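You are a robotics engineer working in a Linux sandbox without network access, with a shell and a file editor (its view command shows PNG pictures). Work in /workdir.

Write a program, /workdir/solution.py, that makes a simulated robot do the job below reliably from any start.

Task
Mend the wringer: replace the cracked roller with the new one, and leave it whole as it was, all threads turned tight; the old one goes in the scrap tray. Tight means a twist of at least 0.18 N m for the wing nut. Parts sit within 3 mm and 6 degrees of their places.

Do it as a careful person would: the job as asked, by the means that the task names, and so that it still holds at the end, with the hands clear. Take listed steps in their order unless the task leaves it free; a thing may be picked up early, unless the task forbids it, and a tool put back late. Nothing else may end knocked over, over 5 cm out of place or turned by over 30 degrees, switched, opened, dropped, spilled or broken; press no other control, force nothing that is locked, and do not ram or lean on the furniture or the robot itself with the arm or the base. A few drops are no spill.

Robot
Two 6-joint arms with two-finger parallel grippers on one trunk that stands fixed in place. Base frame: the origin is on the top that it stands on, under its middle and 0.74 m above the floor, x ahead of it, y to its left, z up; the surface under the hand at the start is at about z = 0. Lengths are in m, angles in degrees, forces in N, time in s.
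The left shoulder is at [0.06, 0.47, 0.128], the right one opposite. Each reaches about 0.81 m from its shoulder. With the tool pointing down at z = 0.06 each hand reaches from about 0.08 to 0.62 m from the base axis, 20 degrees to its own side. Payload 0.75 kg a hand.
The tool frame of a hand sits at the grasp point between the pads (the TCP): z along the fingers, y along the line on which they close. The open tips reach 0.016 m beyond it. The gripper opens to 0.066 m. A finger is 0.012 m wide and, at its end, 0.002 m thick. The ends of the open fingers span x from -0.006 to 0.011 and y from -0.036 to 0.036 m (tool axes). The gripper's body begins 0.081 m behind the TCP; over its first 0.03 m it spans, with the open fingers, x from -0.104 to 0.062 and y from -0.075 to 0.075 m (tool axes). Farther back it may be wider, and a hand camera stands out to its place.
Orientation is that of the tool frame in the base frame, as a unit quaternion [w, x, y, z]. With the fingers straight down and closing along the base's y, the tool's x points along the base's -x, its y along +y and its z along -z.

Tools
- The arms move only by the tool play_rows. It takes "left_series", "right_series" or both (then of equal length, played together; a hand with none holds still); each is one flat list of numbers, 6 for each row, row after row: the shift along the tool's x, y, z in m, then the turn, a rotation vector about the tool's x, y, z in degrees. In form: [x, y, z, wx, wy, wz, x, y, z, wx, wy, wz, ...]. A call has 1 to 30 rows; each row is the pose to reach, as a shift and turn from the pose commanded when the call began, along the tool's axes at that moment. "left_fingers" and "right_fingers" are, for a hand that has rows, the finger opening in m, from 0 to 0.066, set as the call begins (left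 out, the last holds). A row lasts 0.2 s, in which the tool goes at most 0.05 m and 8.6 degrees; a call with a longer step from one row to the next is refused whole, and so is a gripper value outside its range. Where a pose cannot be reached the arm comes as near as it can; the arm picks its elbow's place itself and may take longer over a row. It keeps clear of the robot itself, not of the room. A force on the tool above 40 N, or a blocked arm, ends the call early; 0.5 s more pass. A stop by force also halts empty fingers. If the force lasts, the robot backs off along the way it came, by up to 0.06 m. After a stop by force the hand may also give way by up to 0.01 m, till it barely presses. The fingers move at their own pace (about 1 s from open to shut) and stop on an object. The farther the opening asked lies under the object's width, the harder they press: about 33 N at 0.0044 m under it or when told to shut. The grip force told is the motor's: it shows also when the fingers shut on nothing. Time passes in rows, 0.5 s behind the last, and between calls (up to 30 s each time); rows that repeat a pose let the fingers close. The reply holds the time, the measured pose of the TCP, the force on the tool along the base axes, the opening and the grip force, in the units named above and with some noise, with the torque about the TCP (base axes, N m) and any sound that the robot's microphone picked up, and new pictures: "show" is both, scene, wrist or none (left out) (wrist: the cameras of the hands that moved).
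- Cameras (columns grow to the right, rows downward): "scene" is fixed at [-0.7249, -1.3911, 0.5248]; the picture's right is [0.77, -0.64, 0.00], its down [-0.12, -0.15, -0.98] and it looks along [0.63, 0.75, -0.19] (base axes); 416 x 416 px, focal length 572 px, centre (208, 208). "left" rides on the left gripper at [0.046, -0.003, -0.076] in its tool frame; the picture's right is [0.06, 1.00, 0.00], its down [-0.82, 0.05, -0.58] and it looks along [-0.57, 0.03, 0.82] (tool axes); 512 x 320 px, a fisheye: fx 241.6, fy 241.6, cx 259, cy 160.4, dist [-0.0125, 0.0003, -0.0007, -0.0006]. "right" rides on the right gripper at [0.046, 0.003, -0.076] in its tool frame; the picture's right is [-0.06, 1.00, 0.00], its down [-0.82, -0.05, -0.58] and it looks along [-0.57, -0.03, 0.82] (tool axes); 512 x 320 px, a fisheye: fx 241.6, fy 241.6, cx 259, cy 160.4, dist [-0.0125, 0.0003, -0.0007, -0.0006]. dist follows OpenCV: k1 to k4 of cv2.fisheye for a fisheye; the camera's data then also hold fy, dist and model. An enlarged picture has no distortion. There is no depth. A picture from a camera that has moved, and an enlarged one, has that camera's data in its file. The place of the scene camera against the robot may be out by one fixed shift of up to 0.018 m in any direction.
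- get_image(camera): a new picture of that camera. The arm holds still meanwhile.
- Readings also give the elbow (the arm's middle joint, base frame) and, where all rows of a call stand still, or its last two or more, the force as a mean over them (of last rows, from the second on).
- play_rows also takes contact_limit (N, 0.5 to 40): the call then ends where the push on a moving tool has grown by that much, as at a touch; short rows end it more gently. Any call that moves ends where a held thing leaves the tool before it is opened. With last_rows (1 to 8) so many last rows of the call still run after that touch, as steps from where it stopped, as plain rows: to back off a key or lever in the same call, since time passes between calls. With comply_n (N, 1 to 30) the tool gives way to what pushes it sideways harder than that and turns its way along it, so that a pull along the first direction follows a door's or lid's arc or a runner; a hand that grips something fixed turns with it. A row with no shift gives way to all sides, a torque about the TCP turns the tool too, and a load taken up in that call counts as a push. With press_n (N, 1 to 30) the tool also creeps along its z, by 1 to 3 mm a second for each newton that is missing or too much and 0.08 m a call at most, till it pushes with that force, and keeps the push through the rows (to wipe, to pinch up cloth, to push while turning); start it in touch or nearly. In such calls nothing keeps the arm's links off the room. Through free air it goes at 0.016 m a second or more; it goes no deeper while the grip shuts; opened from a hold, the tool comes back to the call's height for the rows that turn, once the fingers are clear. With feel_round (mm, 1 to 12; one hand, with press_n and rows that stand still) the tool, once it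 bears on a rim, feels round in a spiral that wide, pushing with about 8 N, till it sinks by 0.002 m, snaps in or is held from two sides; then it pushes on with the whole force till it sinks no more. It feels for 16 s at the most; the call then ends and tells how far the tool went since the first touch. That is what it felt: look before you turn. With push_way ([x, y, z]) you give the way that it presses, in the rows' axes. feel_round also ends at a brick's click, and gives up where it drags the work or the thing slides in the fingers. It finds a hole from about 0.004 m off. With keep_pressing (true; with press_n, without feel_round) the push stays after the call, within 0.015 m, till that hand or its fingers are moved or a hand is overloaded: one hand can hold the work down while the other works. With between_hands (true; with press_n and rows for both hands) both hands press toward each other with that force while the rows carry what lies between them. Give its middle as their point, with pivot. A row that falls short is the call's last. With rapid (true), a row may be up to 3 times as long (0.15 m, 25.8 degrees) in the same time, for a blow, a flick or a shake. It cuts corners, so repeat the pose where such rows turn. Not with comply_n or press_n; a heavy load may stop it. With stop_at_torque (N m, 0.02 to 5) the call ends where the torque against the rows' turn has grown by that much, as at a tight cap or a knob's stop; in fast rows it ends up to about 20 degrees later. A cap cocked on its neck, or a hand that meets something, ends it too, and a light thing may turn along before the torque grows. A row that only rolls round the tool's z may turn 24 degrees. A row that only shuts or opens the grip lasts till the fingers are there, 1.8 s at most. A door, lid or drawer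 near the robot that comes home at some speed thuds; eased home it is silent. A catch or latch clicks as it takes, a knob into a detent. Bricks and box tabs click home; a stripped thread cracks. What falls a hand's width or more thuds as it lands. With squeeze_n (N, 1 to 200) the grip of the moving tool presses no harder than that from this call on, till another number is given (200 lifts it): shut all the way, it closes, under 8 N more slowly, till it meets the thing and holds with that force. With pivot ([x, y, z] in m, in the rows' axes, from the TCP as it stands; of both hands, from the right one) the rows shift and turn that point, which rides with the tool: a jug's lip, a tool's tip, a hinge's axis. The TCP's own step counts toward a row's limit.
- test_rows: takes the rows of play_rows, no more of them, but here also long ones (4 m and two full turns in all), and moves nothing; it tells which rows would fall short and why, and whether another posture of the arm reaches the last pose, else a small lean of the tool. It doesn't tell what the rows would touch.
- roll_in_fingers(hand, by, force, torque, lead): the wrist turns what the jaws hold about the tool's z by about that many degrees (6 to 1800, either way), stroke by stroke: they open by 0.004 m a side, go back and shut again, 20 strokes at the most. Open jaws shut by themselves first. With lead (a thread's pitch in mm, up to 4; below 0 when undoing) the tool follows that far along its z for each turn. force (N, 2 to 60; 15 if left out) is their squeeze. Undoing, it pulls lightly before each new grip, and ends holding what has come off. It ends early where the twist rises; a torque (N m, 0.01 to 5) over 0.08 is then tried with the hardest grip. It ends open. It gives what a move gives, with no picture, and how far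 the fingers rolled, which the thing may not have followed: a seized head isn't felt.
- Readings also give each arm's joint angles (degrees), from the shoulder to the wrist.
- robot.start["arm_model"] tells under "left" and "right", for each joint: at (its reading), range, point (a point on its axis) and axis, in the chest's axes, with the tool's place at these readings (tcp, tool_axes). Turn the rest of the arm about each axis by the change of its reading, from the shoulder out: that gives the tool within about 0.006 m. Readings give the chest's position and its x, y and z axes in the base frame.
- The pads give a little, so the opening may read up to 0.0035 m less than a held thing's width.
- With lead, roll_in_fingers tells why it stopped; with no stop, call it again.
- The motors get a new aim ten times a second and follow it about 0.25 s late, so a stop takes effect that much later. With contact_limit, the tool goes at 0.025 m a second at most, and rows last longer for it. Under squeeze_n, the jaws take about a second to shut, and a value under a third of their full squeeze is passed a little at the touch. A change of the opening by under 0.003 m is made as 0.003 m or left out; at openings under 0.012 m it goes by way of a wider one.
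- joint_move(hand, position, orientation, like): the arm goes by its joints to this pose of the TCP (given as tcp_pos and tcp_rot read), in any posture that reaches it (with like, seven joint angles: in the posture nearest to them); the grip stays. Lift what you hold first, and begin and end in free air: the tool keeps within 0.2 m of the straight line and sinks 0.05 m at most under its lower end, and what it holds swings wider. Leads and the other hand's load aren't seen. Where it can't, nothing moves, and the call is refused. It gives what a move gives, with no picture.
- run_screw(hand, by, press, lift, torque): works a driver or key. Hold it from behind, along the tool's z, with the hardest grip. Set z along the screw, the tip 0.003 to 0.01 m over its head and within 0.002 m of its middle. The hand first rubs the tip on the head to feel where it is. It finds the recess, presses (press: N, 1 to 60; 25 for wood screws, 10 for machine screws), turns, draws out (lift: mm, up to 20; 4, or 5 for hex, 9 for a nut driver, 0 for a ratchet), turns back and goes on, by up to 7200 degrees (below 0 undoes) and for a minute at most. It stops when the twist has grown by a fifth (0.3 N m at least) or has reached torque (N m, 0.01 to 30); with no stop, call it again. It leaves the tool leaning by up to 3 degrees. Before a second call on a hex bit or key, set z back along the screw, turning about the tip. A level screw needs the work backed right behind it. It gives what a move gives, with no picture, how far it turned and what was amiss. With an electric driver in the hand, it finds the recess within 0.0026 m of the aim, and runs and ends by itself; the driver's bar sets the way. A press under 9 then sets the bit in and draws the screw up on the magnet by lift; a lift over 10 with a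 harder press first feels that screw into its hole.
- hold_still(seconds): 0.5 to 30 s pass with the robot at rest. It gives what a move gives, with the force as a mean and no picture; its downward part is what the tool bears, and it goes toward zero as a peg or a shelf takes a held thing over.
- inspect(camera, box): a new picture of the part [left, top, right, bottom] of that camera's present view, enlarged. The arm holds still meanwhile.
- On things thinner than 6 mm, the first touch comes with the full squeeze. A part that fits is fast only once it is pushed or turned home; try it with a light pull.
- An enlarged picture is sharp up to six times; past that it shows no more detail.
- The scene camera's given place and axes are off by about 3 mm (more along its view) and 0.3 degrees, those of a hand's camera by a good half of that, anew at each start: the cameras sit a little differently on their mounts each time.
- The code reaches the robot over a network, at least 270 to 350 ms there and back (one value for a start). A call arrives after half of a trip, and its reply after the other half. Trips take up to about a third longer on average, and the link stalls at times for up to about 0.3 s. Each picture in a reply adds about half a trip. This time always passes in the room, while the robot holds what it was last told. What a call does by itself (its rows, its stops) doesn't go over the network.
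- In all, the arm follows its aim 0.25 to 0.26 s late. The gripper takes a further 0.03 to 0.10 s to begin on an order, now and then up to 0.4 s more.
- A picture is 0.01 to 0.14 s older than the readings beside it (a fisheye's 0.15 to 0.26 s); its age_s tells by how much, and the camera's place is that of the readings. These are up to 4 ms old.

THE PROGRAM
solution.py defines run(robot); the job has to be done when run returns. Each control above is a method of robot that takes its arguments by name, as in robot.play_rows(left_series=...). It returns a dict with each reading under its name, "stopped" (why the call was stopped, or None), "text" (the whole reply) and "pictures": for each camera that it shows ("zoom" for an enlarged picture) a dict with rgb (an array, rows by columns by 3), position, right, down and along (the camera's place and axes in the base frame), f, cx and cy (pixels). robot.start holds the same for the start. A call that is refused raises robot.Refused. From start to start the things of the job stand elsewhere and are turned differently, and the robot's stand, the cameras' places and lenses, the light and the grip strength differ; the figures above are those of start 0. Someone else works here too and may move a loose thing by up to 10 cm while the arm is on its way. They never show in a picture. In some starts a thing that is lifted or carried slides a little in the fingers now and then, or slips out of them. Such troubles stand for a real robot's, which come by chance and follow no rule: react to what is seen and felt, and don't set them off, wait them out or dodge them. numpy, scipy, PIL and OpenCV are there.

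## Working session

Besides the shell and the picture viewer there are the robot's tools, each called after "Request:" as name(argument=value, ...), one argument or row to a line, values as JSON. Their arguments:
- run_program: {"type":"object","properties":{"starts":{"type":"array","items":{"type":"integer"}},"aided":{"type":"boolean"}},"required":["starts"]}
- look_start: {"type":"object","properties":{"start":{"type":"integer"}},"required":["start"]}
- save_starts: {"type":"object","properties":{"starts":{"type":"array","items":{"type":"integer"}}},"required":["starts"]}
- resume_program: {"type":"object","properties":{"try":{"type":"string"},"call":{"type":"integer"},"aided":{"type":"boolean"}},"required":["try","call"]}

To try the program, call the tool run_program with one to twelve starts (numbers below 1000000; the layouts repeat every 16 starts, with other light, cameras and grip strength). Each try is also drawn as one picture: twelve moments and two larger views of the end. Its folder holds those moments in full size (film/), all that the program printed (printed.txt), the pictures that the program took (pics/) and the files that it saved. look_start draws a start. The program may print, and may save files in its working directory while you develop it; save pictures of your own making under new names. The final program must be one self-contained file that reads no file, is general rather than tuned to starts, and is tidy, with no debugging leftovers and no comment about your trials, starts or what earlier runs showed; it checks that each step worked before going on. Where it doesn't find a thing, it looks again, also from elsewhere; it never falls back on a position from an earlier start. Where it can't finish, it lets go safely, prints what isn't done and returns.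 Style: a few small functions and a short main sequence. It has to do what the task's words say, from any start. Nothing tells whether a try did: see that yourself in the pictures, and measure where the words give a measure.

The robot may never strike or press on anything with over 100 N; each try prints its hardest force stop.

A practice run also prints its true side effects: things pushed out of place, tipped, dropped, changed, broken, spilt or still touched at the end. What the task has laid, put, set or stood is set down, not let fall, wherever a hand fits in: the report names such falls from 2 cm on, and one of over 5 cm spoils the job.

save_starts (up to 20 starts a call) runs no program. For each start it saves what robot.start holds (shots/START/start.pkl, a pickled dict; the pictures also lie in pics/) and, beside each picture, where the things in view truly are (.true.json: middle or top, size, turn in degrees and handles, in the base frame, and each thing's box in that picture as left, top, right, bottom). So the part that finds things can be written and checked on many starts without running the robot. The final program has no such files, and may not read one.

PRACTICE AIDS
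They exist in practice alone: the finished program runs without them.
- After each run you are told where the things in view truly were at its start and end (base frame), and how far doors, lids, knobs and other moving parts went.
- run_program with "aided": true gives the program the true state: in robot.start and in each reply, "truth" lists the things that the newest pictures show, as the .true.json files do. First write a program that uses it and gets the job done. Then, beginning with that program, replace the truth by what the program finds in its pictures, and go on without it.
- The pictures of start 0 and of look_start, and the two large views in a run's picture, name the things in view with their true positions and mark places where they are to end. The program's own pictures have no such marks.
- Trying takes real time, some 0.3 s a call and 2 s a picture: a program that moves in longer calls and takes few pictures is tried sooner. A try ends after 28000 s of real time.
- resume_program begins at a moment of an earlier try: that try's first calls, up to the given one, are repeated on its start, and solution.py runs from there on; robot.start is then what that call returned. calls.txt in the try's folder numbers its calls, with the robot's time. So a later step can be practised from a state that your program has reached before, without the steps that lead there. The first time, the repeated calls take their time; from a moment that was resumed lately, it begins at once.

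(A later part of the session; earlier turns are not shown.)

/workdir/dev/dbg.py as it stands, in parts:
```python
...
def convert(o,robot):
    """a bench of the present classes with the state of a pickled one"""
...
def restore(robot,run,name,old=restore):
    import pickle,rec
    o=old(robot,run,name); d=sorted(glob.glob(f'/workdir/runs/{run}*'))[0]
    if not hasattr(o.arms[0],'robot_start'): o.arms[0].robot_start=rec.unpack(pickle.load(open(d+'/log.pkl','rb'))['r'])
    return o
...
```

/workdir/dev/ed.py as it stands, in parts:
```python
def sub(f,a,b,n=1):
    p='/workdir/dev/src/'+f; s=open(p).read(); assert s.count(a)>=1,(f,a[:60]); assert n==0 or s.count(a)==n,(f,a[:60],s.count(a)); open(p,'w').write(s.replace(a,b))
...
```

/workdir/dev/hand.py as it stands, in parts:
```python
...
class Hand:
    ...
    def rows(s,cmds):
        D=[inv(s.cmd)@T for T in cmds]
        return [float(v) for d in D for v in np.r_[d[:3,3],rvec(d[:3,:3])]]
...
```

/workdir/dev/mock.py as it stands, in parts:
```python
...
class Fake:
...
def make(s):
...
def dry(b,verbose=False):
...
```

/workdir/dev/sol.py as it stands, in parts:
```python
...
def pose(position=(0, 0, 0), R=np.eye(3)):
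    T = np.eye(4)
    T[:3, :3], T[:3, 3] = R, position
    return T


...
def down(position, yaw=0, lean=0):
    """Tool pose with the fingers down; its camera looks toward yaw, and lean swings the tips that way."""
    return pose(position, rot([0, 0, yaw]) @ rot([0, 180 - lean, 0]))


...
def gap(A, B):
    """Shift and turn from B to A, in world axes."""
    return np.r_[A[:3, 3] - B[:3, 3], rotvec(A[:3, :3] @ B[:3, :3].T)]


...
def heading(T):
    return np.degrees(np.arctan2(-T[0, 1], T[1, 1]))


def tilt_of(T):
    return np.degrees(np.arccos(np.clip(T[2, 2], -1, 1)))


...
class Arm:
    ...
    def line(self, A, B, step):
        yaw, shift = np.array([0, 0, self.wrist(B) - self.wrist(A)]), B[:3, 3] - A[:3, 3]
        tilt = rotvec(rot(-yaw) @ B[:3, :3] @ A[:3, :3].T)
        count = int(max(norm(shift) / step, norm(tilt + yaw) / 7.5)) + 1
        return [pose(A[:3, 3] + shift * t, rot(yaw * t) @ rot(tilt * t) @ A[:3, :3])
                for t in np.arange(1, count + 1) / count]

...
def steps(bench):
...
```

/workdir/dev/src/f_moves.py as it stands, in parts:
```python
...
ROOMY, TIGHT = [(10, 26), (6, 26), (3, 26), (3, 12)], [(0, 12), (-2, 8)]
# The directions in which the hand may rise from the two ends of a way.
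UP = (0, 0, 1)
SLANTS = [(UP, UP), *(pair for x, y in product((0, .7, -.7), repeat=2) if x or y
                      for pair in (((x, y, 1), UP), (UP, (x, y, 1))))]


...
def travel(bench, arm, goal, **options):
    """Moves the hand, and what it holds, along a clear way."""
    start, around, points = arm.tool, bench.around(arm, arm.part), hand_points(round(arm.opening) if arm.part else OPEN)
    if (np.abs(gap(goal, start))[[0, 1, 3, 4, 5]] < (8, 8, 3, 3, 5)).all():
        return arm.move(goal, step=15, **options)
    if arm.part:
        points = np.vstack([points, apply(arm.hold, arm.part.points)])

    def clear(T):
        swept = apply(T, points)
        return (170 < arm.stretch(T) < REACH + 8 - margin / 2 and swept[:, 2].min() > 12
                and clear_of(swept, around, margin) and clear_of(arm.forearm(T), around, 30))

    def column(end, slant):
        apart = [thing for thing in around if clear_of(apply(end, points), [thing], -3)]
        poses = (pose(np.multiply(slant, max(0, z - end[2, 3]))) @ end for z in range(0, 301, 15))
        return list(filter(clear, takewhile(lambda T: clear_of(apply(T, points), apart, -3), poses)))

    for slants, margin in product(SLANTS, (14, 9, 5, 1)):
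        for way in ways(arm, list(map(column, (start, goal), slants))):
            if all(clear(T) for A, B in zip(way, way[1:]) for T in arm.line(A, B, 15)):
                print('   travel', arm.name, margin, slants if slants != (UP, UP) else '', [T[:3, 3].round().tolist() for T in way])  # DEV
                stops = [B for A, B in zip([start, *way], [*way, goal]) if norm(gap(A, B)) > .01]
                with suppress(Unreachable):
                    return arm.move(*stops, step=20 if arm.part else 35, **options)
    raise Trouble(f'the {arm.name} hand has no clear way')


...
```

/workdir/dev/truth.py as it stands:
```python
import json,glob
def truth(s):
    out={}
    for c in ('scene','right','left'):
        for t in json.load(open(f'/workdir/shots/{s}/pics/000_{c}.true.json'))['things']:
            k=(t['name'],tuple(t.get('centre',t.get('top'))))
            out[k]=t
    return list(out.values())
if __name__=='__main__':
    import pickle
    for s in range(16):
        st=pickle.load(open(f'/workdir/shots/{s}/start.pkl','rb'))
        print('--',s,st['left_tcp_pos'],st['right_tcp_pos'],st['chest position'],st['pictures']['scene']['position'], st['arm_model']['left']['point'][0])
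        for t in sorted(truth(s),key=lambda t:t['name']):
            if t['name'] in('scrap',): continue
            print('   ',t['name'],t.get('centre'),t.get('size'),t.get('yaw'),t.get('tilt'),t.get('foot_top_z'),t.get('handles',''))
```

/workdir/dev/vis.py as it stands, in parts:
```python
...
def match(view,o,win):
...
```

Request:
resume_program(
  try="035_start2015",
  call=371,
  aided=true,
)

```text
start 2015: the program ran to its end; ended at 785 s after 3 calls; force stops 1, the hardest at 40 N; side effects: wr roller old is still touched; picture: runs/036_start2015/film.png
truly, at the start (base frame, m): new roller middle [0.137, 0.283, 0.031], turned 33.0 degrees; pressure bar middle [0.26, 0.09, 0.165], turned -90.0 degrees; wing nut middle [0.26, 0.25, 0.184], turned -90.0 degrees; wing nut middle [0.26, -0.07, 0.184], turned -90.0 degrees; cracked roller middle [0.26, 0.09, 0.102], turned -90.0 degrees; scrap top [0.31, -0.24, 0.004], turned -90.0 degrees; roller cradle middle [0.199, 0.312, 0.021], turned 2.0 degrees; wringer handwheel middle [0.26, 0.06, 0.057], turned to 0.0 degrees (shut 0.0, open 360.0); wringer leaflet middle [0.482, 0.083, 0.133], turned -91.0 degrees; scrap tray middle [0.31, -0.24, 0.015], turned -90.0 degrees
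truly, at the end (base frame, m): new roller middle [0.137, 0.283, 0.031], turned 33.0 degrees; pressure bar middle [0.401, 0.447, 0.008], turned 0.0 degrees; sprung bearing middle [0.402, 0.348, 0.026], turned -91.0 degrees; sprung bearing middle [0.141, -0.128, 0.026], turned -90.0 degrees; wing nut middle [0.142, 0.171, 0.011], turned -90.0 degrees; wing nut middle [0.081, -0.191, 0.011], turned 89.0 degrees; cracked roller middle [0.199, 0.03, 0.201], turned -49.0 degrees; scrap top [0.31, -0.24, 0.004], turned -90.0 degrees; wringer handwheel middle [0.26, 0.06, 0.057], turned to 0.0 degrees (shut 0.0, open 360.0); wringer leaflet middle [0.482, 0.083, 0.133], turned -91.0 degrees; roller cradle middle [0.199, 0.312, 0.021], turned 2.0 degrees; scrap tray middle [0.31, -0.24, 0.015], turned -90.0 degrees
truly, parts that move: wringer handwheel turns from 0 (shut) to 360 (open) degrees: 0 at the start, 0 to 0 on the way, 0 at the end
clock: 783.4
left_tcp_pos: [0.2652, 0.3799, 0.3003]
left_tcp_rot: [-0.087, -0.024, 0.996, 0.004]
left_contact_force: [0.0, -0.1, -0.2]
left_wrist_torque: [-0.01, -0.06, 0.02]
left_grip_width: 0.0655
left_grasp_force: 0.2
left_joint angles: [20.7, -18.1, 0.0, 95.5, 3.6, 112.0, 24.5]
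left_elbow: [0.0259, 0.4832, 0.432]
right_tcp_pos: [0.2123, 0.02, 0.1944]
right_tcp_rot: [-0.136, 0.889, -0.434, 0.048]
right_contact_force: [0.2, -0.9, -7.4]
right_wrist_torque: [-0.07, -0.19, 0.49]
right_grip_width: 0.0449
right_grasp_force: 32.9
right_joint angles: [76.1, 21.1, 0.0, 69.0, -8.9, 75.8, -50.8]
right_elbow: [0.1, -0.311, 0.3861]
right joints allow a turn about the tool's z of: [220.0, -120.0]
chest position: [0.0001, -0.0001, 0.128]
chest axes: [[1.0, 0.0, 0.0], [0.0, 1.0, 0.0], [0.0, 0.0, 1.0]]
stops so far: 1, the hardest at 40 N
stopped in row 11 (right hand): the force on the tool passed its limit at 40 N (the readings are from after the stop); the commanded pose is now the measured one
```

```bash
cd /workdir && cp dev/old/final33.py solution.py && cmp solution.py dev/old/final33.py && echo restored && ls runs/036_start2015 runs/036_start2015/pics | head -20
```

```text
restored
runs/036_start2015:
calls.txt
film
film.png
pics
printed.txt
solution.py
stud.png

runs/036_start2015/pics:
421_scene.json
421_scene.png
422_zoom.json
422_zoom.png
423_left.json
423_left.png
```

View /workdir/runs/036_start2015/film.png

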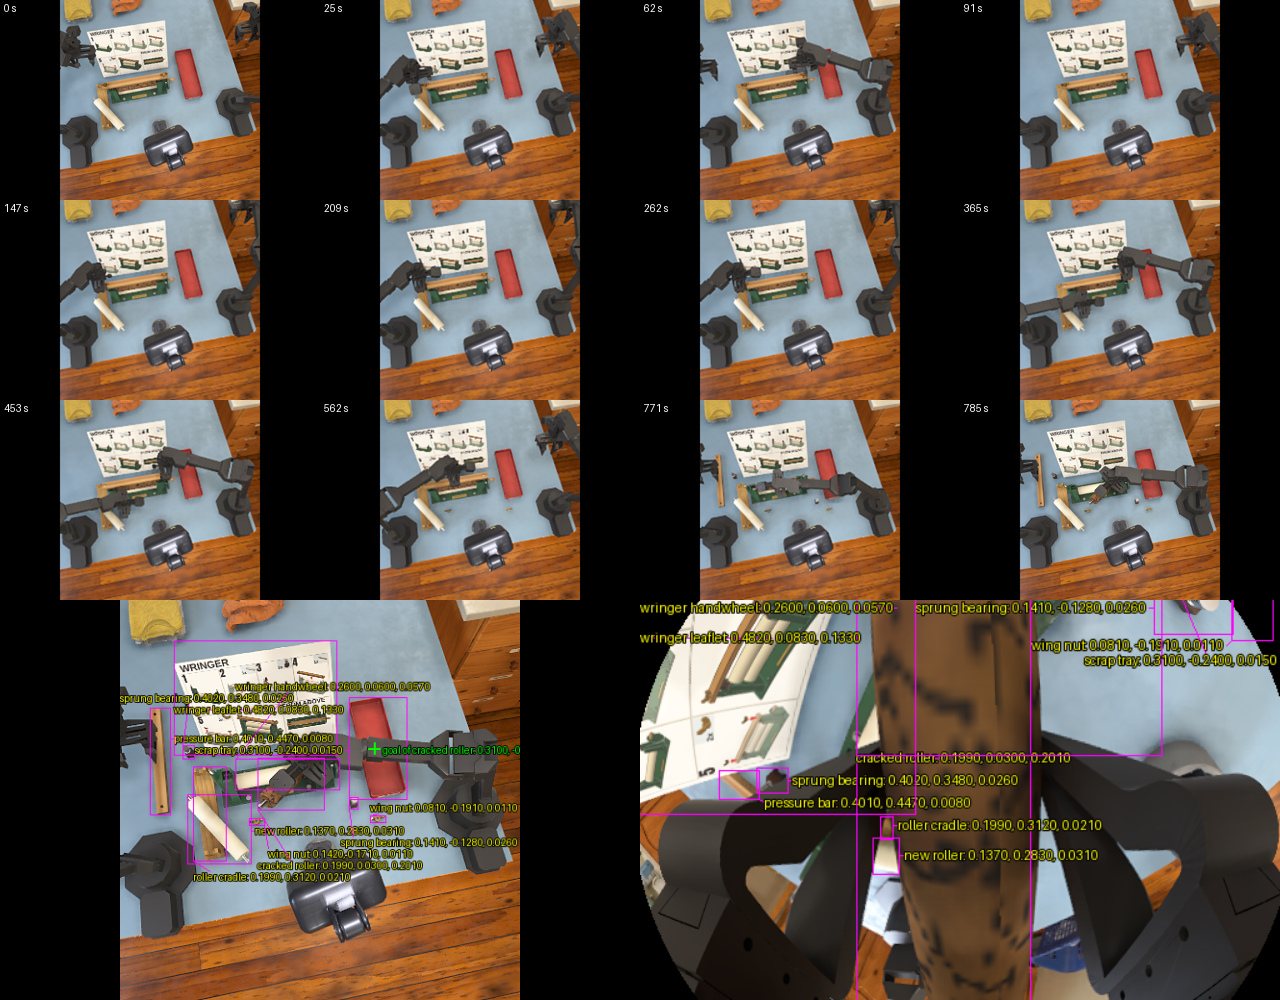

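```bash
cd /workdir && python3 - <<'E'
import cv2,numpy as np
a=cv2.imread('runs/036_start2015/stud.png'); b=cv2.imread('runs/036_start2015/pics/423_left.png')
a=cv2.resize(a,(640,640)); b=cv2.resize(b,(1024,640),interpolation=cv2.INTER_CUBIC)
cv2.imwrite('dev/m.png',np.hstack([a,b]))
E
ls dev dev/src; cat dev/ed.py; cat dev/build.py; sed -n 80,140p dev/dbg.py
```

```text
dev:
__pycache__
build.py
cases
dbg.py
drops.py
e1.py
e10.py
e11.py
e12.py
e13.py
e14.py
e15.py
e16.py
e17.py
e18.py
e19.py
e2.py
e20.py
e3.py
e4.py
e5.py
e6.py
e7.py
e8.py
e9.py
ed.py
ev.sh
exp.py
exp17.py
exp18.py
final.py
hand.py
kin.py
lay.py
m.png
m_left.png
m_right.png
m_scene.png
meas.py
mock.py
model.py
mont.py
mv.py
nutfit.py
old
rec.py
refine.py
show.py
sol.py
src
t1.py
t10.py
t11.py
t12.py
t13.py
t14.py
t15.py
t16.py
t17.py
t18.py
t19.py
t2.py
t20.py
t21.py
t22.py
t23.py
t24.py
t25.py
t26.py
t3.py
t30.py
t31.py
t32.py
t33.py
t34.py
t35.py
t36.py
t37.py
t38.py
t39.py
t4.py
t40.py
t41.py
t42.py
t43.py
t44.py
t45.py
t46.py
t47.py
t48.py
t49.py
t5.py
t50.py
t6.py
t7.py
t8.py
t9.py
tr.py
truth.py
upto.py
vis.py

dev/src:
a_geometry.py
b_shapes.py
c_vision.py
d_arm.py
e_bench.py
f_moves.py
g_job.py
def sub(f,a,b,n=1):
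    p='/workdir/dev/src/'+f; s=open(p).read(); assert s.count(a)>=1,(f,a[:60]); assert n==0 or s.count(a)==n,(f,a[:60],s.count(a)); open(p,'w').write(s.replace(a,b))
def between(f,a,b,new):
    p='/workdir/dev/src/'+f; s=open(p).read(); i=s.index(a); j=s.index(b,i) if b else len(s); open(p,'w').write(s[:i]+new+s[j:])
import glob
s=''.join(open(f).read().rstrip()+'\n\n\n' for f in sorted(glob.glob('/workdir/dev/src/*.py'))).rstrip()+'\n'
open('/workdir/dev/sol.py','w').write(s)
open('/workdir/dev/final.py','w').write(''.join(l for l in s.splitlines(True) if not l.rstrip().endswith('# DEV')))
            if then: then(b)
            for arm in b.arms: retire(b,arm)
        except Exception: traceback.print_exc(file=f)
    L=open('detail.txt').read().splitlines()
    print('reached step',k,'calls',robot.n,'real %.0f s'%(time.time()-t),'cpu %.0f'%time.process_time())
    print(' | '.join([l[:130] for l in L if l and l[0] not in ' #=' and not l.startswith('wringer')][-14:]).replace(' | !! at call',' @'))
class Replay:
    """fake robot: gives the logged replies in order"""
    class Refused(Exception): pass
    def __init__(s,run): s.L=load(run); s.start=s.L[0]['r']; s.k=0; s.n=s.L[0]['n']
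    def __getattr__(s,name):
        def call(**kw):
            s.k+=1; e=s.L[s.k]; s.n=e['n']; assert e['name']==name,(e['n'],e['name'],name); return e['r']
        return call
```

View /workdir/dev/m.png

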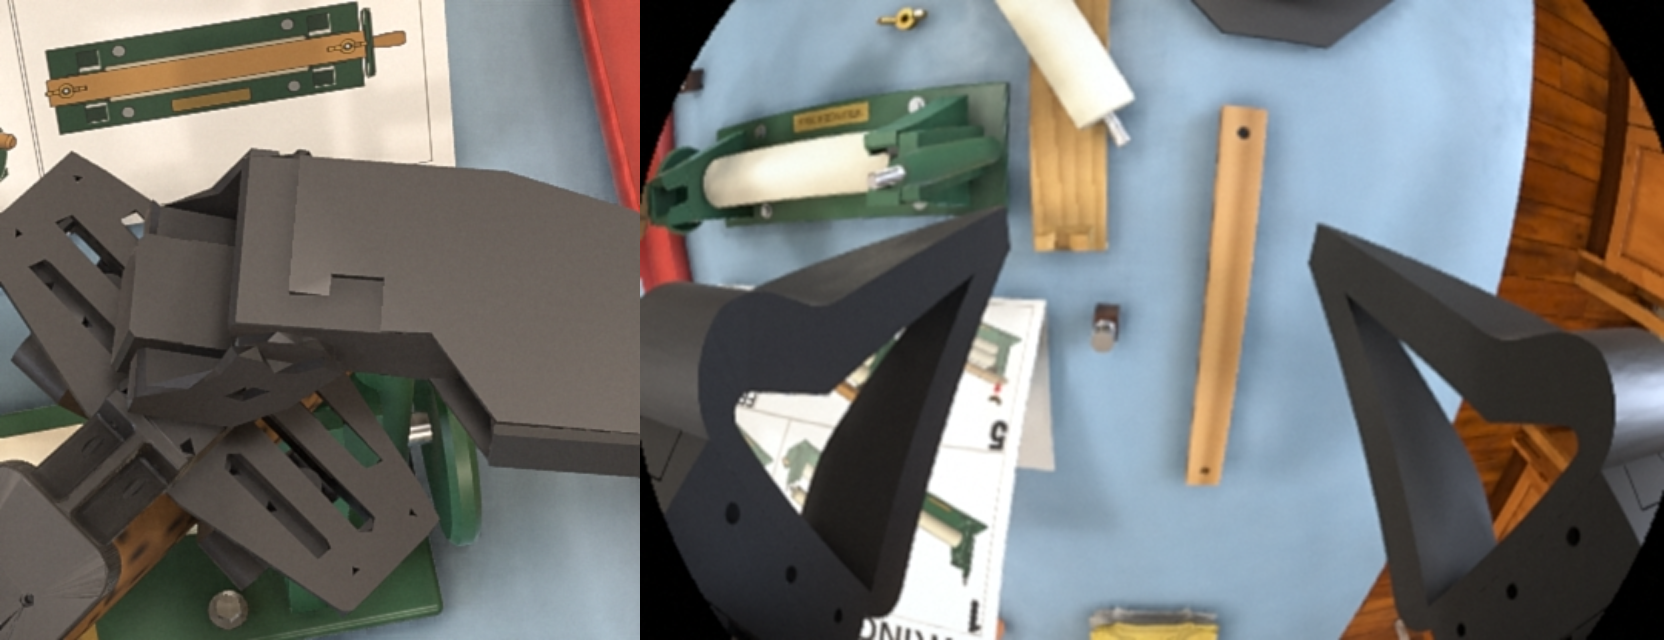

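```bash
cd /workdir && grep -n "DEV" dev/src/*.py | cut -c1-200; ls -d runs/* | sed 's/_start.*//' | sort | uniq -c | tail -14 | tr '\n' ' '; echo; for d in runs/02[5-9]* runs/03*; do [ -f $d/detail.txt ] && echo -n "$(basename $d) "; done; cat dev/mock.py | head -70
```

```text
dev/src/d_arm.py:176:                print('   STOP', self.reply['stopped'] or self.reply['text'].split('out of reach')[1][:150])  # DEV
dev/src/d_arm.py:276:        print('   mount', self.name, np.array([finger_shift(view, view.T @ inv(self.mount), self.opening) for view in views]).round(1).tolist())  # DEV
dev/src/d_arm.py:288:        print('   cal', self.name, len(fits), gap(inv(fit.motion) @ view.tool, view.tool), '%.2f %d' % (fit.share, fit.count))  # DEV
dev/src/e_bench.py:168:        print('   fit', thing.name, gap(best.T, thing.T), '%.2f %d' % (best.share, best.count), *['%.2f' % f.share for f in fits[:9] if len(fits) > 1])  # DEV
dev/src/e_bench.py:169:        DEV.fit(self, arm, view, thing, best)  # DEV
dev/src/e_bench.py:192:            sum(scores) > 0 and print('     try', T[:3, 3], T[:3, 2], round(heading(T)), '%.2f %.1f' % (weight, sum(scores)), [(int(f.count), round(float(f.share), 2)) for f in 
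dev/src/e_bench.py:196:        print('   search', thing.name, best, thing.T[:3, 3], thing.T[:3, 2], heading(thing.T))  # DEV
dev/src/f_moves.py:54:                print('   travel', arm.name, margin, slants if slants != (UP, UP) else '', [T[:3, 3].round().tolist() for T in way])  # DEV
dev/src/f_moves.py:103:            print('  plan', part.name, arm.name, makeshift, margin, room, 'tilt %.0f' % (180 - tilt_of(start @ grip)), grip[:3, 3].round(), part.between(grip).round())  # DEV
dev/src/f_moves.py:219:    error = gap(arm.tool, T)  # DEV
dev/src/f_moves.py:221:    print('   shut', part.name, error, arm.opening, arm.value('contact_force'))  # DEV
dev/src/f_moves.py:257:        print('   lower %.1f' % height, gap(arm.tool, raised(T, height))[:3], arm.value('contact_force'))  # DEV
dev/src/f_moves.py:271:    goal = DEV.bias(part, fitting) @ goal  # DEV
dev/src/f_moves.py:273:    fitting and part.small and print('  aim', part.name, gap(aim, goal)[:2])  # DEV
dev/src/f_moves.py:287:    print('  set down', part.name, gap(part.T, goal), 'stretch %.0f tilt %.0f' % (arm.stretch(above), 180 - tilt_of(above)))  # DEV
dev/src/f_moves.py:349:            DEV.trouble(bench, trouble)  # DEV
dev/src/f_moves.py:355:            DEV.trouble(bench, trouble)  # DEV
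dev/src/g_job.py:22:    error = gap(arm.tool, T)[:3]  # DEV
dev/src/g_job.py:24:    print('  take', nut.name, '%.1f' % height, round(heading(nut.T)), error, arm.opening)  # DEV
dev/src/g_job.py:37:    print('   stroke %.0f' % turned, arm.value('wrist_torque'), arm.value('contact_force'))  # DEV
dev/src/g_job.py:47:        print('   pull', pull, '%.1f' % (arm.tool[2, 3] - height), arm.value('contact_force'))  # DEV
dev/src/g_job.py:116:                print('   twist', angle, arm.value('wrist_torque'), arm.value('contact_force'))  # DEV
dev/src/g_job.py:136:            print('wringer', arm.name, fit.T[:3, 3], ['%.2f %d' % (f.share, f.count) for f in fits])  # DEV
dev/src/g_job.py:173:    bench.bare.level(0, 'table')  # DEV
dev/src/g_job.py:174:    bench.bare.maps = []  # DEV
dev/src/g_job.py:197:            print('   centre', arm.part.T[:3, 3], arm.value('contact_force'))  # DEV
dev/src/g_job.py:230:            print('   final', part.name, seen, gap(part.T, part.seat))  # DEV
     12 runs/023      12 runs/024      12 runs/025      12 runs/026      12 runs/027      12 runs/028       8 runs/029       1 runs/030       8 runs/031      12 runs/032       5 runs/033       6 runs/034      12 runs/035       1 runs/036 
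025_start16 025_start17 025_start19 025_start20 025_start21 025_start22 025_start24 025_start25 025_start26 025_start28 025_start30 025_start31 026_start34 026_start35 026_start39 026_start41 026_start45 026_start46 026_start48 026_start52 026_start58 026_start59 026_start60 026_start63 027_start64 027_start65 027_start66 027_start68 027_start69 027_start70 027_start72 027_start75 027_start76 027_start77 027_start78 027_start79 028_start80 028_start81 028_start82 028_start83 028_start84 028_start85 028_start86 028_start87 028_start88 028_start89 028_start91 028_start95 029_start100 029_start101 029_start103 029_start107 029_start109 029_start110 029_start111 029_start98 030_start100 031_start100 031_start101 031_start103 031_start107 031_start109 031_start110 031_start111 031_start98 033_start1008 033_start1011 033_start1017 033_start1018 033_start1019 034_start204 034_start205 034_start206 034_start207 034_start208 034_start211 from dbg import *
import pickle,sys,io,contextlib,traceback
from truth import truth
class Fake:
    class Refused(Exception): pass
    def __init__(s,st): s.start=st; s.r=dict(st); s.rows=0; s.r['stopped']=None; s.r['text']=''
    def play_rows(s,**kw):
        r=dict(s.r); r['stopped']=None
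        for a in s.b.arms:
            if a.name+'_series' in kw:
                q=np.array(r[a.name+'_joint angles'])[Chain.JOINTS]; s.rows+=len(kw[a.name+'_series'])//6+2.5
                for row in np.reshape(kw[a.name+'_series'],(-1,6)):
                    T=a.command@twist(row*[1e3,1e3,1e3,1,1,1]); q=a.chain.inverse(T,q)
                    if (np.abs(q-a.chain.range.mean(1))>np.ptp(a.chain.range,axis=1)/2).any(): print('RANGE',a.name,q)
                B=inv(a.base)@T; r[a.name+'_tcp_pos']=B[:3,3]/1000; r[a.name+'_tcp_rot']=np.roll(Rotation.from_matrix(B[:3,:3]).as_quat(),1); r[a.name+'_joint angles']=np.insert(q,2,0)
                if a.name+'_fingers' in kw:
                    w=kw[a.name+'_fingers']
                    if w==0:
                        t=min((t for t in s.b.things if isinstance(t,Part)),key=lambda t:norm(apply(t.T,(0,0,t.point[1]))-T[:3,3])); w=t.width/1000
                    r[a.name+'_grip_width']=w
        s.r=r; return r
class Bare:
    def __init__(s,base): s.B=inv(base)
    def at(s,P,c): P=apply(s.B,P); return 1.*((abs(P[:,1])<570)&(P[:,0]>60)&(P[:,0]<700))
def make(s):
    st=pickle.load(open(f'/workdir/shots/{s}/start.pkl','rb')); f=Fake(st); f.b=b=Bench(f); T={t['name']:t for t in truth(s)}
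    c=np.array(T['pressure bar']['centre'])*1000; base=pose([-c[0],-c[1],0]); b.body.T=base; b.bare=Bare(base)
    for a in b.arms: a.rebase(base); a.give*=0
    def P(n,z=0,d=90): t=T[n]; return upright(apply(base,np.array(t['centre'])*1000)-(0,0,z),wrap(t['yaw']+d,180))
    b.new.T=P('new roller'); b.tray.T=P('scrap tray',15,0)
    b.things+=[b.new,b.tray,Thing(cradle_shape(),P('roller cradle',21)),Thing(leaflet_shape(),P('wringer leaflet',133))]
    class V: tool=np.eye(4)
    b.look=lambda arm:V; b.refit=b.search=lambda *a,**k:True
    for a in b.arms: a.look=lambda **k:V; a.move(overview(a,2))
    b.reserved.update({b.bar:b.bar.at(T) for T in parking(b,b.bar)[:1]}); return b
def low(arm,T,*a): arm.move(T); return 0
sol.lower=low
sol.find_again=lambda b,t: glance(b,t.T) if len(glance(b,t.T))==2 else print('FEW GLANCES')
real=sol.stroke
def stroke(arm,nut,way):
    for a in [arm]: a.nut=nut
    if way<0 and nut.T[2,3]<173.1: return False
    real(arm,nut,way); return True
sol.stroke=stroke; sol.comes_off=lambda arm: arm.part is None and arm.nut.T[2,3]>180.5
def dry(b,verbose=False):
    out=[]; f=io.StringIO()
    with contextlib.redirect_stdout(f):
        try:
            for name,action,*args in steps(b)[1:-1]:
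                t=time.time(); print('##',name); action(b,*args); print('## at',args[0].T[:3,3].round(),round(heading(args[0].T)),'%.1fs'%(time.time()-t))
            for n in b.nuts: sol.find_again(b,n)
        except Exception: traceback.print_exc(file=f)
    return f.getvalue().splitlines()
if __name__=='__main__':
    for s in map(int,sys.argv[2:]):
        t=time.time(); b=make(s); L=dry(b); print('=====',s,'%.0fs'%(time.time()-t),'robot %.0f s'%(b.arms[0].robot.rows*.2))
        for l in L:
            if sys.argv[1]=='v' and (l[0]!=' ' or 'plan' in l or 'set down' in l or 'Error' in l or 'File' in l) or l[0] not in ' #' or 'File' in l: print(l[:150])
```

```bash
cd /workdir && python3 - <<'E'
import glob,re,collections
C=collections.Counter(); rows=[]
for f in sorted(glob.glob('runs/02[5-9]_*/detail.txt')+glob.glob('runs/03*/detail.txt')):
    step=''
    for l in open(f):
        if l.startswith('##'): step=l[2:].strip()
        m=re.match(r'   travel (\w+) (\d+) (.*)',l)
        if m:
            C[int(m[2]),'slant' if m[3].startswith('((') else '']+=1
            if int(m[2])<14 or ('scrap' in step and int(f.split('start')[1].split('/')[0])%16==15 and '[-120' in l): rows.append((f.split('/')[1],step[:30],l.strip()[7:150]))
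        if 'STOP' in l and 'torque' not in l and 'twist' not in l: rows.append((f.split('/')[1],step[:30],l.strip()[:100]))
print(C)
for r in rows[-45:]: print(*r)
E
python3 dev/mock.py v 15 2>&1 | sed -n 1,5p; python3 - <<'E'
import sys; sys.path.insert(0,'/workdir/dev')
from mock import *
L=dry(make(15))
on=False
for l in L:
    if l.startswith('## '): on = ('roller' in l or 'bar' in l)
    if on and ('travel' in l or 'plan' in l or l[0]=='#'): print(l[:170])
E
```

```text
Counter({(14, ''): 5543, (9, ''): 15, (5, ''): 10, (1, ''): 4})
027_start66 8 putting in the left bearing STOP stopped in row 5 (left hand): the force on the tool passed its limit at 40 N (the readings are 
027_start66 8 putting in the left bearing STOP stopped in row 5 (left hand): the held thing left the tool; the commanded pose is now the measu
027_start66 8 putting in the left bearing STOP stopped in row 6 (left hand): the force on the tool passed its limit at 40 N (the readings are 
027_start66 8 putting in the left bearing STOP stopped in row 5 (left hand): the held thing left the tool; the commanded pose is now the measu
027_start66 13 checking the work left 9  [[6.0, 185.0, 296.0], [-1.0, 184.0, 300.0]]
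027_start72 1 taking off the left wing nut STOP stopped in row 27 (left hand): the held thing left the tool; the commanded pose is now the meas
027_start72 1 taking off the left wing nut STOP stopped in row 4 (left hand): the held thing left the tool; the commanded pose is now the measu
027_start75 7 putting in the new roller left 5  [[-86.0, 312.0, 165.0], [-120.0, 150.0, 165.0], [-1.0, 0.0, 165.0]]
027_start75 7 putting in the new roller left 1  [[-4.0, -4.0, 162.0], [-55.0, 494.0, 300.0]]
027_start76 7 putting in the new roller left 5  [[-13.0, 235.0, 294.0], [-100.0, 178.0, 300.0]]
027_start76 7 putting in the new roller left 5  [[-99.0, 180.0, 298.0], [-54.0, 448.0, 299.0]]
027_start77 10 putting in the pressure bar STOP stopped in row 1 (right hand): the held thing left the tool; the commanded pose is now the meas
027_start78 7 putting in the new roller STOP stopped in row 5 (left hand): the held thing left the tool; the commanded pose is now the measu
027_start79 6 scrapping the cracked roller right 14  [[165.0, -587.0, 299.0], [-120.0, -300.0, 299.0], [-16.0, -23.0, 165.0]]
027_start79 6 scrapping the cracked roller right 1  [[-3.0, -22.0, 165.0], [-120.0, -300.0, 210.0], [28.0, -331.0, 210.0]]
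028_start82  left 9  [[0.0, 134.0, 240.0], [-200.0, 337.0, 255.0]]
028_start82  left 9  [[-26.0, 229.0, 195.0], [-120.0, 0.0, 195.0], [-0.0, -1.0, 165.0]]
028_start84  STOP stopped in row 5 (left hand): the held thing left the tool; the commanded pose is now the measu
028_start85  left 9  [[84.0, 211.0, 225.0], [-120.0, 0.0, 225.0], [-1.0, -2.0, 180.0]]
028_start91  STOP stopped in row 18 (right hand): the held thing left the tool; the commanded pose is now the mea
028_start91  STOP stopped in row 4 (right hand): the held thing left the tool; the commanded pose is now the meas
028_start95  right 5  [[-4.0, -22.0, 165.0], [-120.0, -150.0, 225.0], [29.0, -331.0, 225.0]]
029_start101 5 taking out the right bearing STOP stopped in row 23 (right hand): the held thing left the tool; the commanded pose is now the mea
029_start107 7 putting in the new roller left 5  [[-88.0, 313.0, 165.0], [-120.0, 150.0, 165.0], [-1.0, 1.0, 165.0]]
029_start111 6 scrapping the cracked roller right 14  [[164.0, -587.0, 300.0], [-120.0, -300.0, 300.0], [-16.0, -23.0, 165.0]]
029_start111 6 scrapping the cracked roller right 9  [[-3.0, -22.0, 165.0], [-120.0, -150.0, 225.0], [27.0, -332.0, 225.0]]
029_start98 7 putting in the new roller left 9  [[-30.0, 230.0, 165.0], [-120.0, 0.0, 165.0], [-0.0, -1.0, 165.0]]
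030_start100  STOP stopped in row 1 (left hand): it sank and bears again, or is held from two sides; the commanded
030_start100  STOP stopped in row 1 (left hand): it sank and bears again, or is held from two sides; the commanded
030_start100  STOP stopped in row 1 (left hand): it sank and bears again, or is held from two sides; the commanded
030_start100  STOP stopped in row 1 (left hand): it sank and bears again, or is held from two sides; the commanded
030_start100  STOP stopped in row 1 (left hand): it sank and bears again, or is held from two sides; the commanded
030_start100  STOP stopped in row 1 (right hand): it sank and bears again, or is held from two sides; the commande
030_start100  STOP stopped in row 1 (right hand): it sank and bears again, or is held from two sides; the commande
030_start100  STOP stopped in row 1 (right hand): it sank and bears again, or is held from two sides; the commande
030_start100  STOP stopped in row 1 (right hand): it sank and bears again, or is held from two sides; the commande
031_start111 6 scrapping the cracked roller right 14  [[-120.0, -218.0, 89.0], [51.0, -331.0, 200.0]]
031_start111 6 scrapping the cracked roller right 14  [[165.0, -585.0, 299.0], [-120.0, -300.0, 299.0], [-16.0, -23.0, 165.0]]
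031_start111 6 scrapping the cracked roller right 9  [[-2.0, -23.0, 165.0], [-120.0, -150.0, 225.0], [27.0, -331.0, 225.0]]
031_start98 7 putting in the new roller left 9  [[-26.0, 228.0, 195.0], [-120.0, 0.0, 195.0], [-0.0, -1.0, 165.0]]
033_start1017 3 taking out the pressure bar STOP stopped in row 22 (right hand): the held thing left the tool; the commanded pose is now the mea
033_start1017 7 putting in the new roller STOP stopped in row 6 (right hand): the held thing left the tool; the commanded pose is now the meas
034_start206 4 taking out the left bearing STOP stopped in row 30 (left hand): the held thing left the tool; the commanded pose is now the meas
034_start207 6 scrapping the cracked roller right 14  [[163.0, -585.0, 300.0], [-120.0, -300.0, 300.0], [-16.0, -23.0, 165.0]]
034_start207 6 scrapping the cracked roller right 5  [[-3.0, -24.0, 165.0], [-120.0, -150.0, 225.0], [26.0, -331.0, 225.0]]
===== 15 42s robot 1190 s
## taking off the left wing nut
  set down left wing nut [ 0.  0.  0. -0.  0.  0.] stretch 326 tilt 0
## at [-120.   80.   -0.] 0 2.1s
## taking off the right wing nut
## taking out the pressure bar
  plan pressure bar left False 10 26 tilt 0 [ 0. -2. 12.] [-17.  17.]
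   travel right 14  [[-180.0, -281.0, 61.0], [0.0, -470.0, 300.0]]
   travel left 14  [[-120.0, 81.0, 195.0], [0.0, -2.0, 222.0]]
   travel left 14  [[0.0, -2.0, 219.0], [-120.0, 300.0, 219.0], [142.0, 360.0, 210.0]]
## scrapping the cracked roller
   travel right 14  [[-120.0, -217.0, 92.0], [50.0, -330.0, 200.0]]
   travel right 14  [[50.0, -330.0, 200.0], [50.0, -330.0, 200.0]]
   travel right 14  [[50.0, -330.0, 200.0], [50.0, -330.0, 200.0]]
   travel right 14  [[50.0, -330.0, 200.0], [50.0, -330.0, 200.0]]
  plan cracked roller right False 6 26 tilt 20 [  0. -23.   3.] [-23.  23.]
   travel right 14  [[50.0, -330.0, 285.0], [-16.0, -23.0, 165.0]]
   travel right 9  [[-1.0, -23.0, 165.0], [-120.0, -150.0, 225.0], [27.0, -330.0, 225.0]]
   travel right 14  [[27.0, -330.0, 75.0], [50.0, -330.0, 200.0]]
   travel right 14  [[50.0, -330.0, 200.0], [50.0, -330.0, 200.0]]
   travel right 14  [[50.0, -330.0, 200.0], [50.0, -330.0, 200.0]]
   travel right 14  [[50.0, -330.0, 200.0], [50.0, -330.0, 200.0]]
## putting in the new roller
  plan new roller left False 10 26 tilt 0 [0. 1. 3.] [-23.  23.]
   travel right 14  [[50.0, -330.0, 200.0], [0.0, -470.0, 300.0]]
   travel left 14  [[0.0, 290.0, 300.0], [-122.0, 194.0, 79.0]]
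   travel left 14  [[-122.0, 194.0, 225.0], [-0.0, -1.0, 225.0]]
   travel right 14  [[0.0, -470.0, 300.0], [-15.0, -215.0, 235.0]]
## putting in the pressure bar
  plan pressure bar left False 10 26 tilt 0 [ 0. -2. 12.] [-17.  17.]
   travel right 14  [[0.0, -130.0, 196.0], [0.0, -470.0, 300.0]]
   travel left 14  [[0.0, 290.0, 300.0], [142.0, 360.0, 65.0]]
   travel left 14  [[142.0, 360.0, 210.0], [-120.0, 300.0, 218.0], [0.0, -2.0, 218.0]]
   travel right 14  [[0.0, -470.0, 300.0], [-15.0, -215.0, 265.0]]
```

```bash
cd /workdir && nproc && grep -n -A16 "^def ways" dev/src/f_moves.py | head -24 && cat > dev/t51.py <<'E'
import sys; sys.path.insert(0,'/workdir/dev')
from mock import *
import re, multiprocessing as mp, mock
old=sol.ways
def ways2(arm, columns):
    found = []
    for z in sorted({T[2, 3] for column in columns for T in column}) if all(columns) else ():
        A, B = (min(column, key=lambda T: abs(T[2, 3] - z)) for column in columns)
        between, top = arm.line(A, B, 10), max(A[2, 3], B[2, 3])
        found.append((A[2, 3] + B[2, 3], [A, B]))
        for turned, y in product((.5, 0, 1), (0, 150, 300)):
            corner = pose((-120, y * arm.side, top), between[int(turned * (len(between) - 1))][:3, :3])
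            found.append((2 * top + 100 + (norm(gap(corner, A)[:3]) + norm(gap(corner, B)[:3])) / 10, [A, corner, B]))
        found.append((2 * top + 200, [A, *(pose((-120, T[1, 3], top), T[:3, :3]) for T in (A, B)), B]))
        if min(tilt_of(A), tilt_of(B)) < 155:
            found.append((2 * top + 300, [A, *(down((*T[:2, 3], top), heading(T)) for T in (A, B)), B]))
    return [way for _, way in sorted(found, key=lambda f: f[0])]
def ways3(arm, columns):
    found = []
    for z in sorted({T[2, 3] for column in columns for T in column}) if all(columns) else ():
        A, B = (min(column, key=lambda T: abs(T[2, 3] - z)) for column in columns)
        between, top = arm.line(A, B, 10), max(A[2, 3], B[2, 3])
        found.append((A[2, 3] + B[2, 3], [A, B]))
        for turned, y in product((.5, 0, 1), (0, 150, 300)):
            corner = pose((-120, y * arm.side, top), between[int(turned * (len(between) - 1))][:3, :3])
            found.append((2 * top + 100 + (norm(gap(corner, A)[:3]) + norm(gap(corner, B)[:3])) / 10, [A, corner, B]))
        for T, x in product((A, B), (-60, -100)):
            beside = pose((x, *T[1:3, 3]), T[:3, :3])
            over = pose((x, T[1, 3] + 60 * arm.side, top), T[:3, :3])
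            found.append((2 * top + 200, [A, *[beside, over][::1 if T is A else -1], B]))
        if min(tilt_of(A), tilt_of(B)) < 155:
            found.append((2 * top + 300, [A, *(down((*T[:2, 3], top), heading(T)) for T in (A, B)), B]))
    return [way for _, way in sorted(found, key=lambda f: f[0])]
def one(a):
    s,k,v=a
    sol.ways={'1':old,'2':ways2,'3':ways3}[v]
    b=make(s); r=np.random.default_rng(k)
    for arm in b.arms:
        if k: arm.errors[12:14]=r.normal(0,5,2); arm.errors[:6]=r.normal(0,1,6)*[.4,.4,.4,1.5,1.5,1.5]
    L=dry(b); out=[]; step=''
    for l in L:
        if l.startswith('## ') and not l.startswith('## at'): step=l[3:]
        m=re.match(r'   travel (\w+) (\d+) (.*)',l)
        if m and (int(m[2])<14 or l.count('], [')>2): out.append(f'{step[-14:]}:{l[9:].replace(".0","")}')
        if l[0] not in ' #': out.append(l[:80])
    return a,out
if __name__=='__main__':
    jobs=[(int(s),k,v) for v in sys.argv[1] for s in sys.argv[3:] for k in range(int(sys.argv[2]))]
    with mp.Pool() as p:
        for a,out in p.imap(one,jobs): print(a,' || '.join(out),flush=True)
E
export OMP_NUM_THREADS=1 OPENBLAS_NUM_THREADS=1; timeout 560 python3 dev/t51.py 123 2 15 11 2
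```

```text
2
18:def ways(arm, columns):
19-    """Corners of ways between two columns of poses, low and short ones first: across, by the front, or plumb."""
20-    found = []
21-    for z in sorted({T[2, 3] for column in columns for T in column}) if all(columns) else ():
22-        A, B = (min(column, key=lambda T: abs(T[2, 3] - z)) for column in columns)
23-        between, top = arm.line(A, B, 10), max(A[2, 3], B[2, 3])
24-        found.append((A[2, 3] + B[2, 3], [A, B]))
25-        for turned, y in product((.5, 0, 1), (0, 150, 300)):
26-            corner = pose((-120, y * arm.side, top), between[int(turned * (len(between) - 1))][:3, :3])
27-            found.append((2 * top + 100 + (norm(gap(corner, A)[:3]) + norm(gap(corner, B)[:3])) / 10, [A, corner, B]))
28-        if min(tilt_of(A), tilt_of(B)) < 155:
29-            found.append((2 * top + 300, [A, *(down((*T[:2, 3], top), heading(T)) for T in (A, B)), B]))
30-    return [way for _, way in sorted(found, key=lambda f: f[0])]
31-
32-
33-def travel(bench, arm, goal, **options):
34-    """Moves the hand, and what it holds, along a clear way."""
(15, 0, '1') cracked roller: right 9  [[-1, -23, 165], [-120, -150, 225], [27, -330, 225]] || Traceback (most recent call last): || sol.Trouble: the left wing nut does not come tight
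(15, 1, '1') cracked roller: right 9  [[-1, -23, 165], [-120, -150, 225], [27, -330, 225]] || Traceback (most recent call last): || sol.Trouble: the left wing nut does not come tight
(11, 0, '1') the new roller: left 9  [[-85, 312, 165], [-120, 0, 165], [-1, 1, 165]] || Traceback (most recent call last): || sol.Trouble: the left wing nut does not come tight
(11, 1, '1') the new roller: left 9  [[-85, 312, 165], [-120, 0, 165], [-1, 1, 165]] || Traceback (most recent call last): || sol.Trouble: the left wing nut does not come tight
(2, 0, '1') the new roller: left 9  [[-26, 226, 195], [-120, 0, 195], [-1, -1, 165]] || Traceback (most recent call last): || sol.Trouble: the left wing nut does not come tight
(2, 1, '1') the new roller: left 9  [[-26, 226, 195], [-120, 0, 195], [-1, -1, 165]] || Traceback (most recent call last): || sol.Trouble: the left wing nut does not come tight
(15, 0, '2') cracked roller: right 9  [[-1, -23, 165], [-120, -150, 225], [27, -330, 225]] || Traceback (most recent call last): || sol.Trouble: the left wing nut does not come tight
(15, 1, '2') cracked roller: right 9  [[-1, -23, 165], [-120, -150, 225], [27, -330, 225]] || Traceback (most recent call last): || sol.Trouble: the left wing nut does not come tight
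(11, 0, '2') the new roller: left 9  [[-85, 312, 165], [-120, 0, 165], [-1, 1, 165]] || Traceback (most recent call last): || sol.Trouble: the left wing nut does not come tight
(11, 1, '2') the new roller: left 9  [[-85, 312, 165], [-120, 0, 165], [-1, 1, 165]] || Traceback (most recent call last): || sol.Trouble: the left wing nut does not come tight
(2, 0, '2') the new roller: left 9  [[-26, 226, 195], [-120, 0, 195], [-1, -1, 165]] || Traceback (most recent call last): || sol.Trouble: the left wing nut does not come tight
(2, 1, '2') the new roller: left 9  [[-26, 226, 195], [-120, 0, 195], [-1, -1, 165]] || Traceback (most recent call last): || sol.Trouble: the left wing nut does not come tight
(15, 0, '3') cracked roller: right 9  [[-1, -23, 165], [-120, -150, 225], [27, -330, 225]] || Traceback (most recent call last): || sol.Trouble: the left wing nut does not come tight
(15, 1, '3') cracked roller: right 9  [[-1, -23, 165], [-120, -150, 225], [27, -330, 225]] || Traceback (most recent call last): || sol.Trouble: the left wing nut does not come tight
(11, 0, '3') the new roller: left 9  [[-85, 312, 165], [-120, 0, 165], [-1, 1, 165]] || Traceback (most recent call last): || sol.Trouble: the left wing nut does not come tight
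(11, 1, '3') the new roller: left 9  [[-85, 312, 165], [-120, 0, 165], [-1, 1, 165]] || Traceback (most recent call last): || sol.Trouble: the left wing nut does not come tight
(2, 0, '3') the new roller: left 9  [[-26, 226, 195], [-120, 0, 195], [-1, -1, 165]] || Traceback (most recent call last): || sol.Trouble: the left wing nut does not come tight
(2, 1, '3') the new roller: left 9  [[-26, 226, 195], [-120, 0, 195], [-1, -1, 165]] || Traceback (most recent call last): || sol.Trouble: the left wing nut does not come tight
```

```bash
cd /workdir && sed -n 1,17p dev/src/f_moves.py && sed -n 33,60p dev/src/f_moves.py && cat > dev/e21.py <<'E'
from ed import *
sub('f_moves.py','''# The directions in which the hand may rise from the two ends of a way.
UP = (0, 0, 1)
SLANTS = [(UP, UP), *(pair for x, y in product((0, .7, -.7), repeat=2) if x or y
                      for pair in (((x, y, 1), UP), (UP, (x, y, 1))))]
''','''# The directions in which the hand may rise from the two ends of a way, and the margins to keep on it.
UP, FRONT = (0, 0, 1), (-2, 0, 1)
SLANTS = [(UP, UP), *(pair for x, y in product((0, .7, -.7), repeat=2) if x or y
                      for pair in (((x, y, 1), UP), (UP, (x, y, 1))))]
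ROUTES = list(product(SLANTS, (14, 9, 5, 1)))
# A long part rather leaves or enters the wringer by the front than swings close by a stud.
LONG_ROUTES = [ROUTES[0], ((FRONT, UP), 14), ((UP, FRONT), 14), *ROUTES[1:]]
''')
sub('f_moves.py','''    for slants, margin in product(SLANTS, (14, 9, 5, 1)):''','''    for slants, margin in LONG_ROUTES if arm.part and not arm.part.small else ROUTES:''')
E
cp -r dev/src dev/old/src33 && cd dev && python3 e21.py && python3 build.py && cd .. && cat > dev/t52.py <<'E'
import sys; sys.path.insert(0,'/workdir/dev')
from mock import *
import re, multiprocessing as mp, mock, rec
def from_ck(run,k):
    rb=Rec.__new__(Rec); o=restore(rb,run,str(k)); f=Fake(o.arms[0].robot_start)
    last=max((a.reply for a in o.arms),key=lambda r:r['clock']); f.r={**last,'stopped':None,'text':''}
    f.b=b=convert(o,f)
    class V: tool=np.eye(4)
    b.look=lambda arm:V; b.refit=b.search=lambda *a,**k:True
    for a in b.arms: a.look=lambda **k:V; a.give=a.give*0; a.reply=f.r; a.command=a.read; a.unloaded=(a.give,a.give_doubt)
    return b
def one(a):
    run,k,front=a
    if front: sol.LONG_ROUTES=[sol.ROUTES[0],(((front,0,1),UP),14),((UP,(front,0,1)),14),*sol.ROUTES[1:]]
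    else: sol.LONG_ROUTES=sol.ROUTES
    b=from_ck(run,k); f=io.StringIO()
    with contextlib.redirect_stdout(f):
        try: name,action,*args=steps(b)[k]; action(b,*args)
        except Exception: traceback.print_exc(file=f)
    return a,[l[9:].replace('.0','')[:150] for l in f.getvalue().splitlines() if (re.match(r'   travel \w+ (\d+)',l) and (' 14  [' not in l)) or l[0] not in ' #']
if __name__=='__main__':
    C=[('027_start79',6),('028_start95',6),('031_start111',6),('034_start207',6),('029_start107',7),('027_start75',7),('031_start98',7),('028_start82',7),('028_start85',7)]
    with mp.Pool() as p:
        for a,out in p.imap(one,[(r,k,float(f)) for r,k in C for f in sys.argv[1:]]): print(a,' || '.join(out),flush=True)
E
export OMP_NUM_THREADS=1 OPENBLAS_NUM_THREADS=1; timeout 560 python3 dev/t52.py 0 -2 -3 2>&1 | tail -40
```

```text
# ---------------------------------------------------------------- planning

OVERVIEWS = [(300, 170), (210, 110), (260, 380), (420, 490)]
APPROACH = 45
# Margins round the hand, and room between the part and the open fingers.
ROOMY, TIGHT = [(10, 26), (6, 26), (3, 26), (3, 12)], [(0, 12), (-2, 8)]
# The directions in which the hand may rise from the two ends of a way.
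UP = (0, 0, 1)
SLANTS = [(UP, UP), *(pair for x, y in product((0, .7, -.7), repeat=2) if x or y
                      for pair in (((x, y, 1), UP), (UP, (x, y, 1))))]


def overview(arm, number):
    x, y = OVERVIEWS[number]
    return arm.base @ down((x, y * arm.side, 300), 0, -12)


def travel(bench, arm, goal, **options):
    """Moves the hand, and what it holds, along a clear way."""
    start, around, points = arm.tool, bench.around(arm, arm.part), hand_points(round(arm.opening) if arm.part else OPEN)
    if (np.abs(gap(goal, start))[[0, 1, 3, 4, 5]] < (8, 8, 3, 3, 5)).all():
        return arm.move(goal, step=15, **options)
    if arm.part:
        points = np.vstack([points, apply(arm.hold, arm.part.points)])

    def clear(T):
        swept = apply(T, points)
        return (170 < arm.stretch(T) < REACH + 8 - margin / 2 and swept[:, 2].min() > 12
                and clear_of(swept, around, margin) and clear_of(arm.forearm(T), around, 30))

    def column(end, slant):
        apart = [thing for thing in around if clear_of(apply(end, points), [thing], -3)]
        poses = (pose(np.multiply(slant, max(0, z - end[2, 3]))) @ end for z in range(0, 301, 15))
        return list(filter(clear, takewhile(lambda T: clear_of(apply(T, points), apart, -3), poses)))

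    for slants, margin in product(SLANTS, (14, 9, 5, 1)):
        for way in ways(arm, list(map(column, (start, goal), slants))):
            if all(clear(T) for A, B in zip(way, way[1:]) for T in arm.line(A, B, 15)):
                print('   travel', arm.name, margin, slants if slants != (UP, UP) else '', [T[:3, 3].round().tolist() for T in way])  # DEV
                stops = [B for A, B in zip([start, *way], [*way, goal]) if norm(gap(A, B)) > .01]
                with suppress(Unreachable):
                    return arm.move(*stops, step=20 if arm.part else 35, **options)
    raise Trouble(f'the {arm.name} hand has no clear way')


('027_start79', 6, 0.0)  right 9  [[-1, -23, 165], [-120, -150, 225], [26, -331, 225]]
('027_start79', 6, -2.0)  right 14 ((-2, 0, 1), (0, 0, 1)) [[-62, -23, 180], [26, -331, 285]]
('027_start79', 6, -3.0)  right 14 ((-3, 0, 1), (0, 0, 1)) [[-93, -23, 180], [26, -331, 270]]
multiprocessing.pool.RemoteTraceback: 
"""
Traceback (most recent call last):
  File "/workdir/dev/t52.py", line 16, in one
    b=from_ck(run,k); f=io.StringIO()
  File "/workdir/dev/t52.py", line 5, in from_ck
    rb=Rec.__new__(Rec); o=restore(rb,run,str(k)); f=Fake(o.arms[0].robot_start)
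                           ~~~~~~~^^^^^^^^^^^^^^^
  File "/workdir/dev/dbg.py", line 64, in restore
    o=old(robot,run,name); d=sorted(glob.glob(f'/workdir/runs/{run}*'))[0]
  File "/workdir/dev/rec.py", line 46, in restore
    robot.n,state=U(open(f'{d}/ck_{name}.pkl','rb')).load(); return state
                    ~~~~^^^^^^^^^^^^^^^^^^^^^^^^^^^
FileNotFoundError: [Errno 2] No such file or directory: '/workdir/runs/028_start95/ck_6.pkl'
"""

The above exception was the direct cause of the following exception:

Traceback (most recent call last):
  File "/workdir/dev/t52.py", line 24, in <module>
    for a,out in p.imap(one,[(r,k,float(f)) for r,k in C for f in sys.argv[1:]]): print(a,' || '.join(out),flush=True)
                 ~~~~~~^^^^^^^^^^^^^^^^^^^^^^^^^^^^^^^^^^^^^^^^^^^^^^^^^^^^^^^^^
FileNotFoundError: [Errno 2] No such file or directory: '/workdir/runs/028_start95/ck_6.pkl'
```

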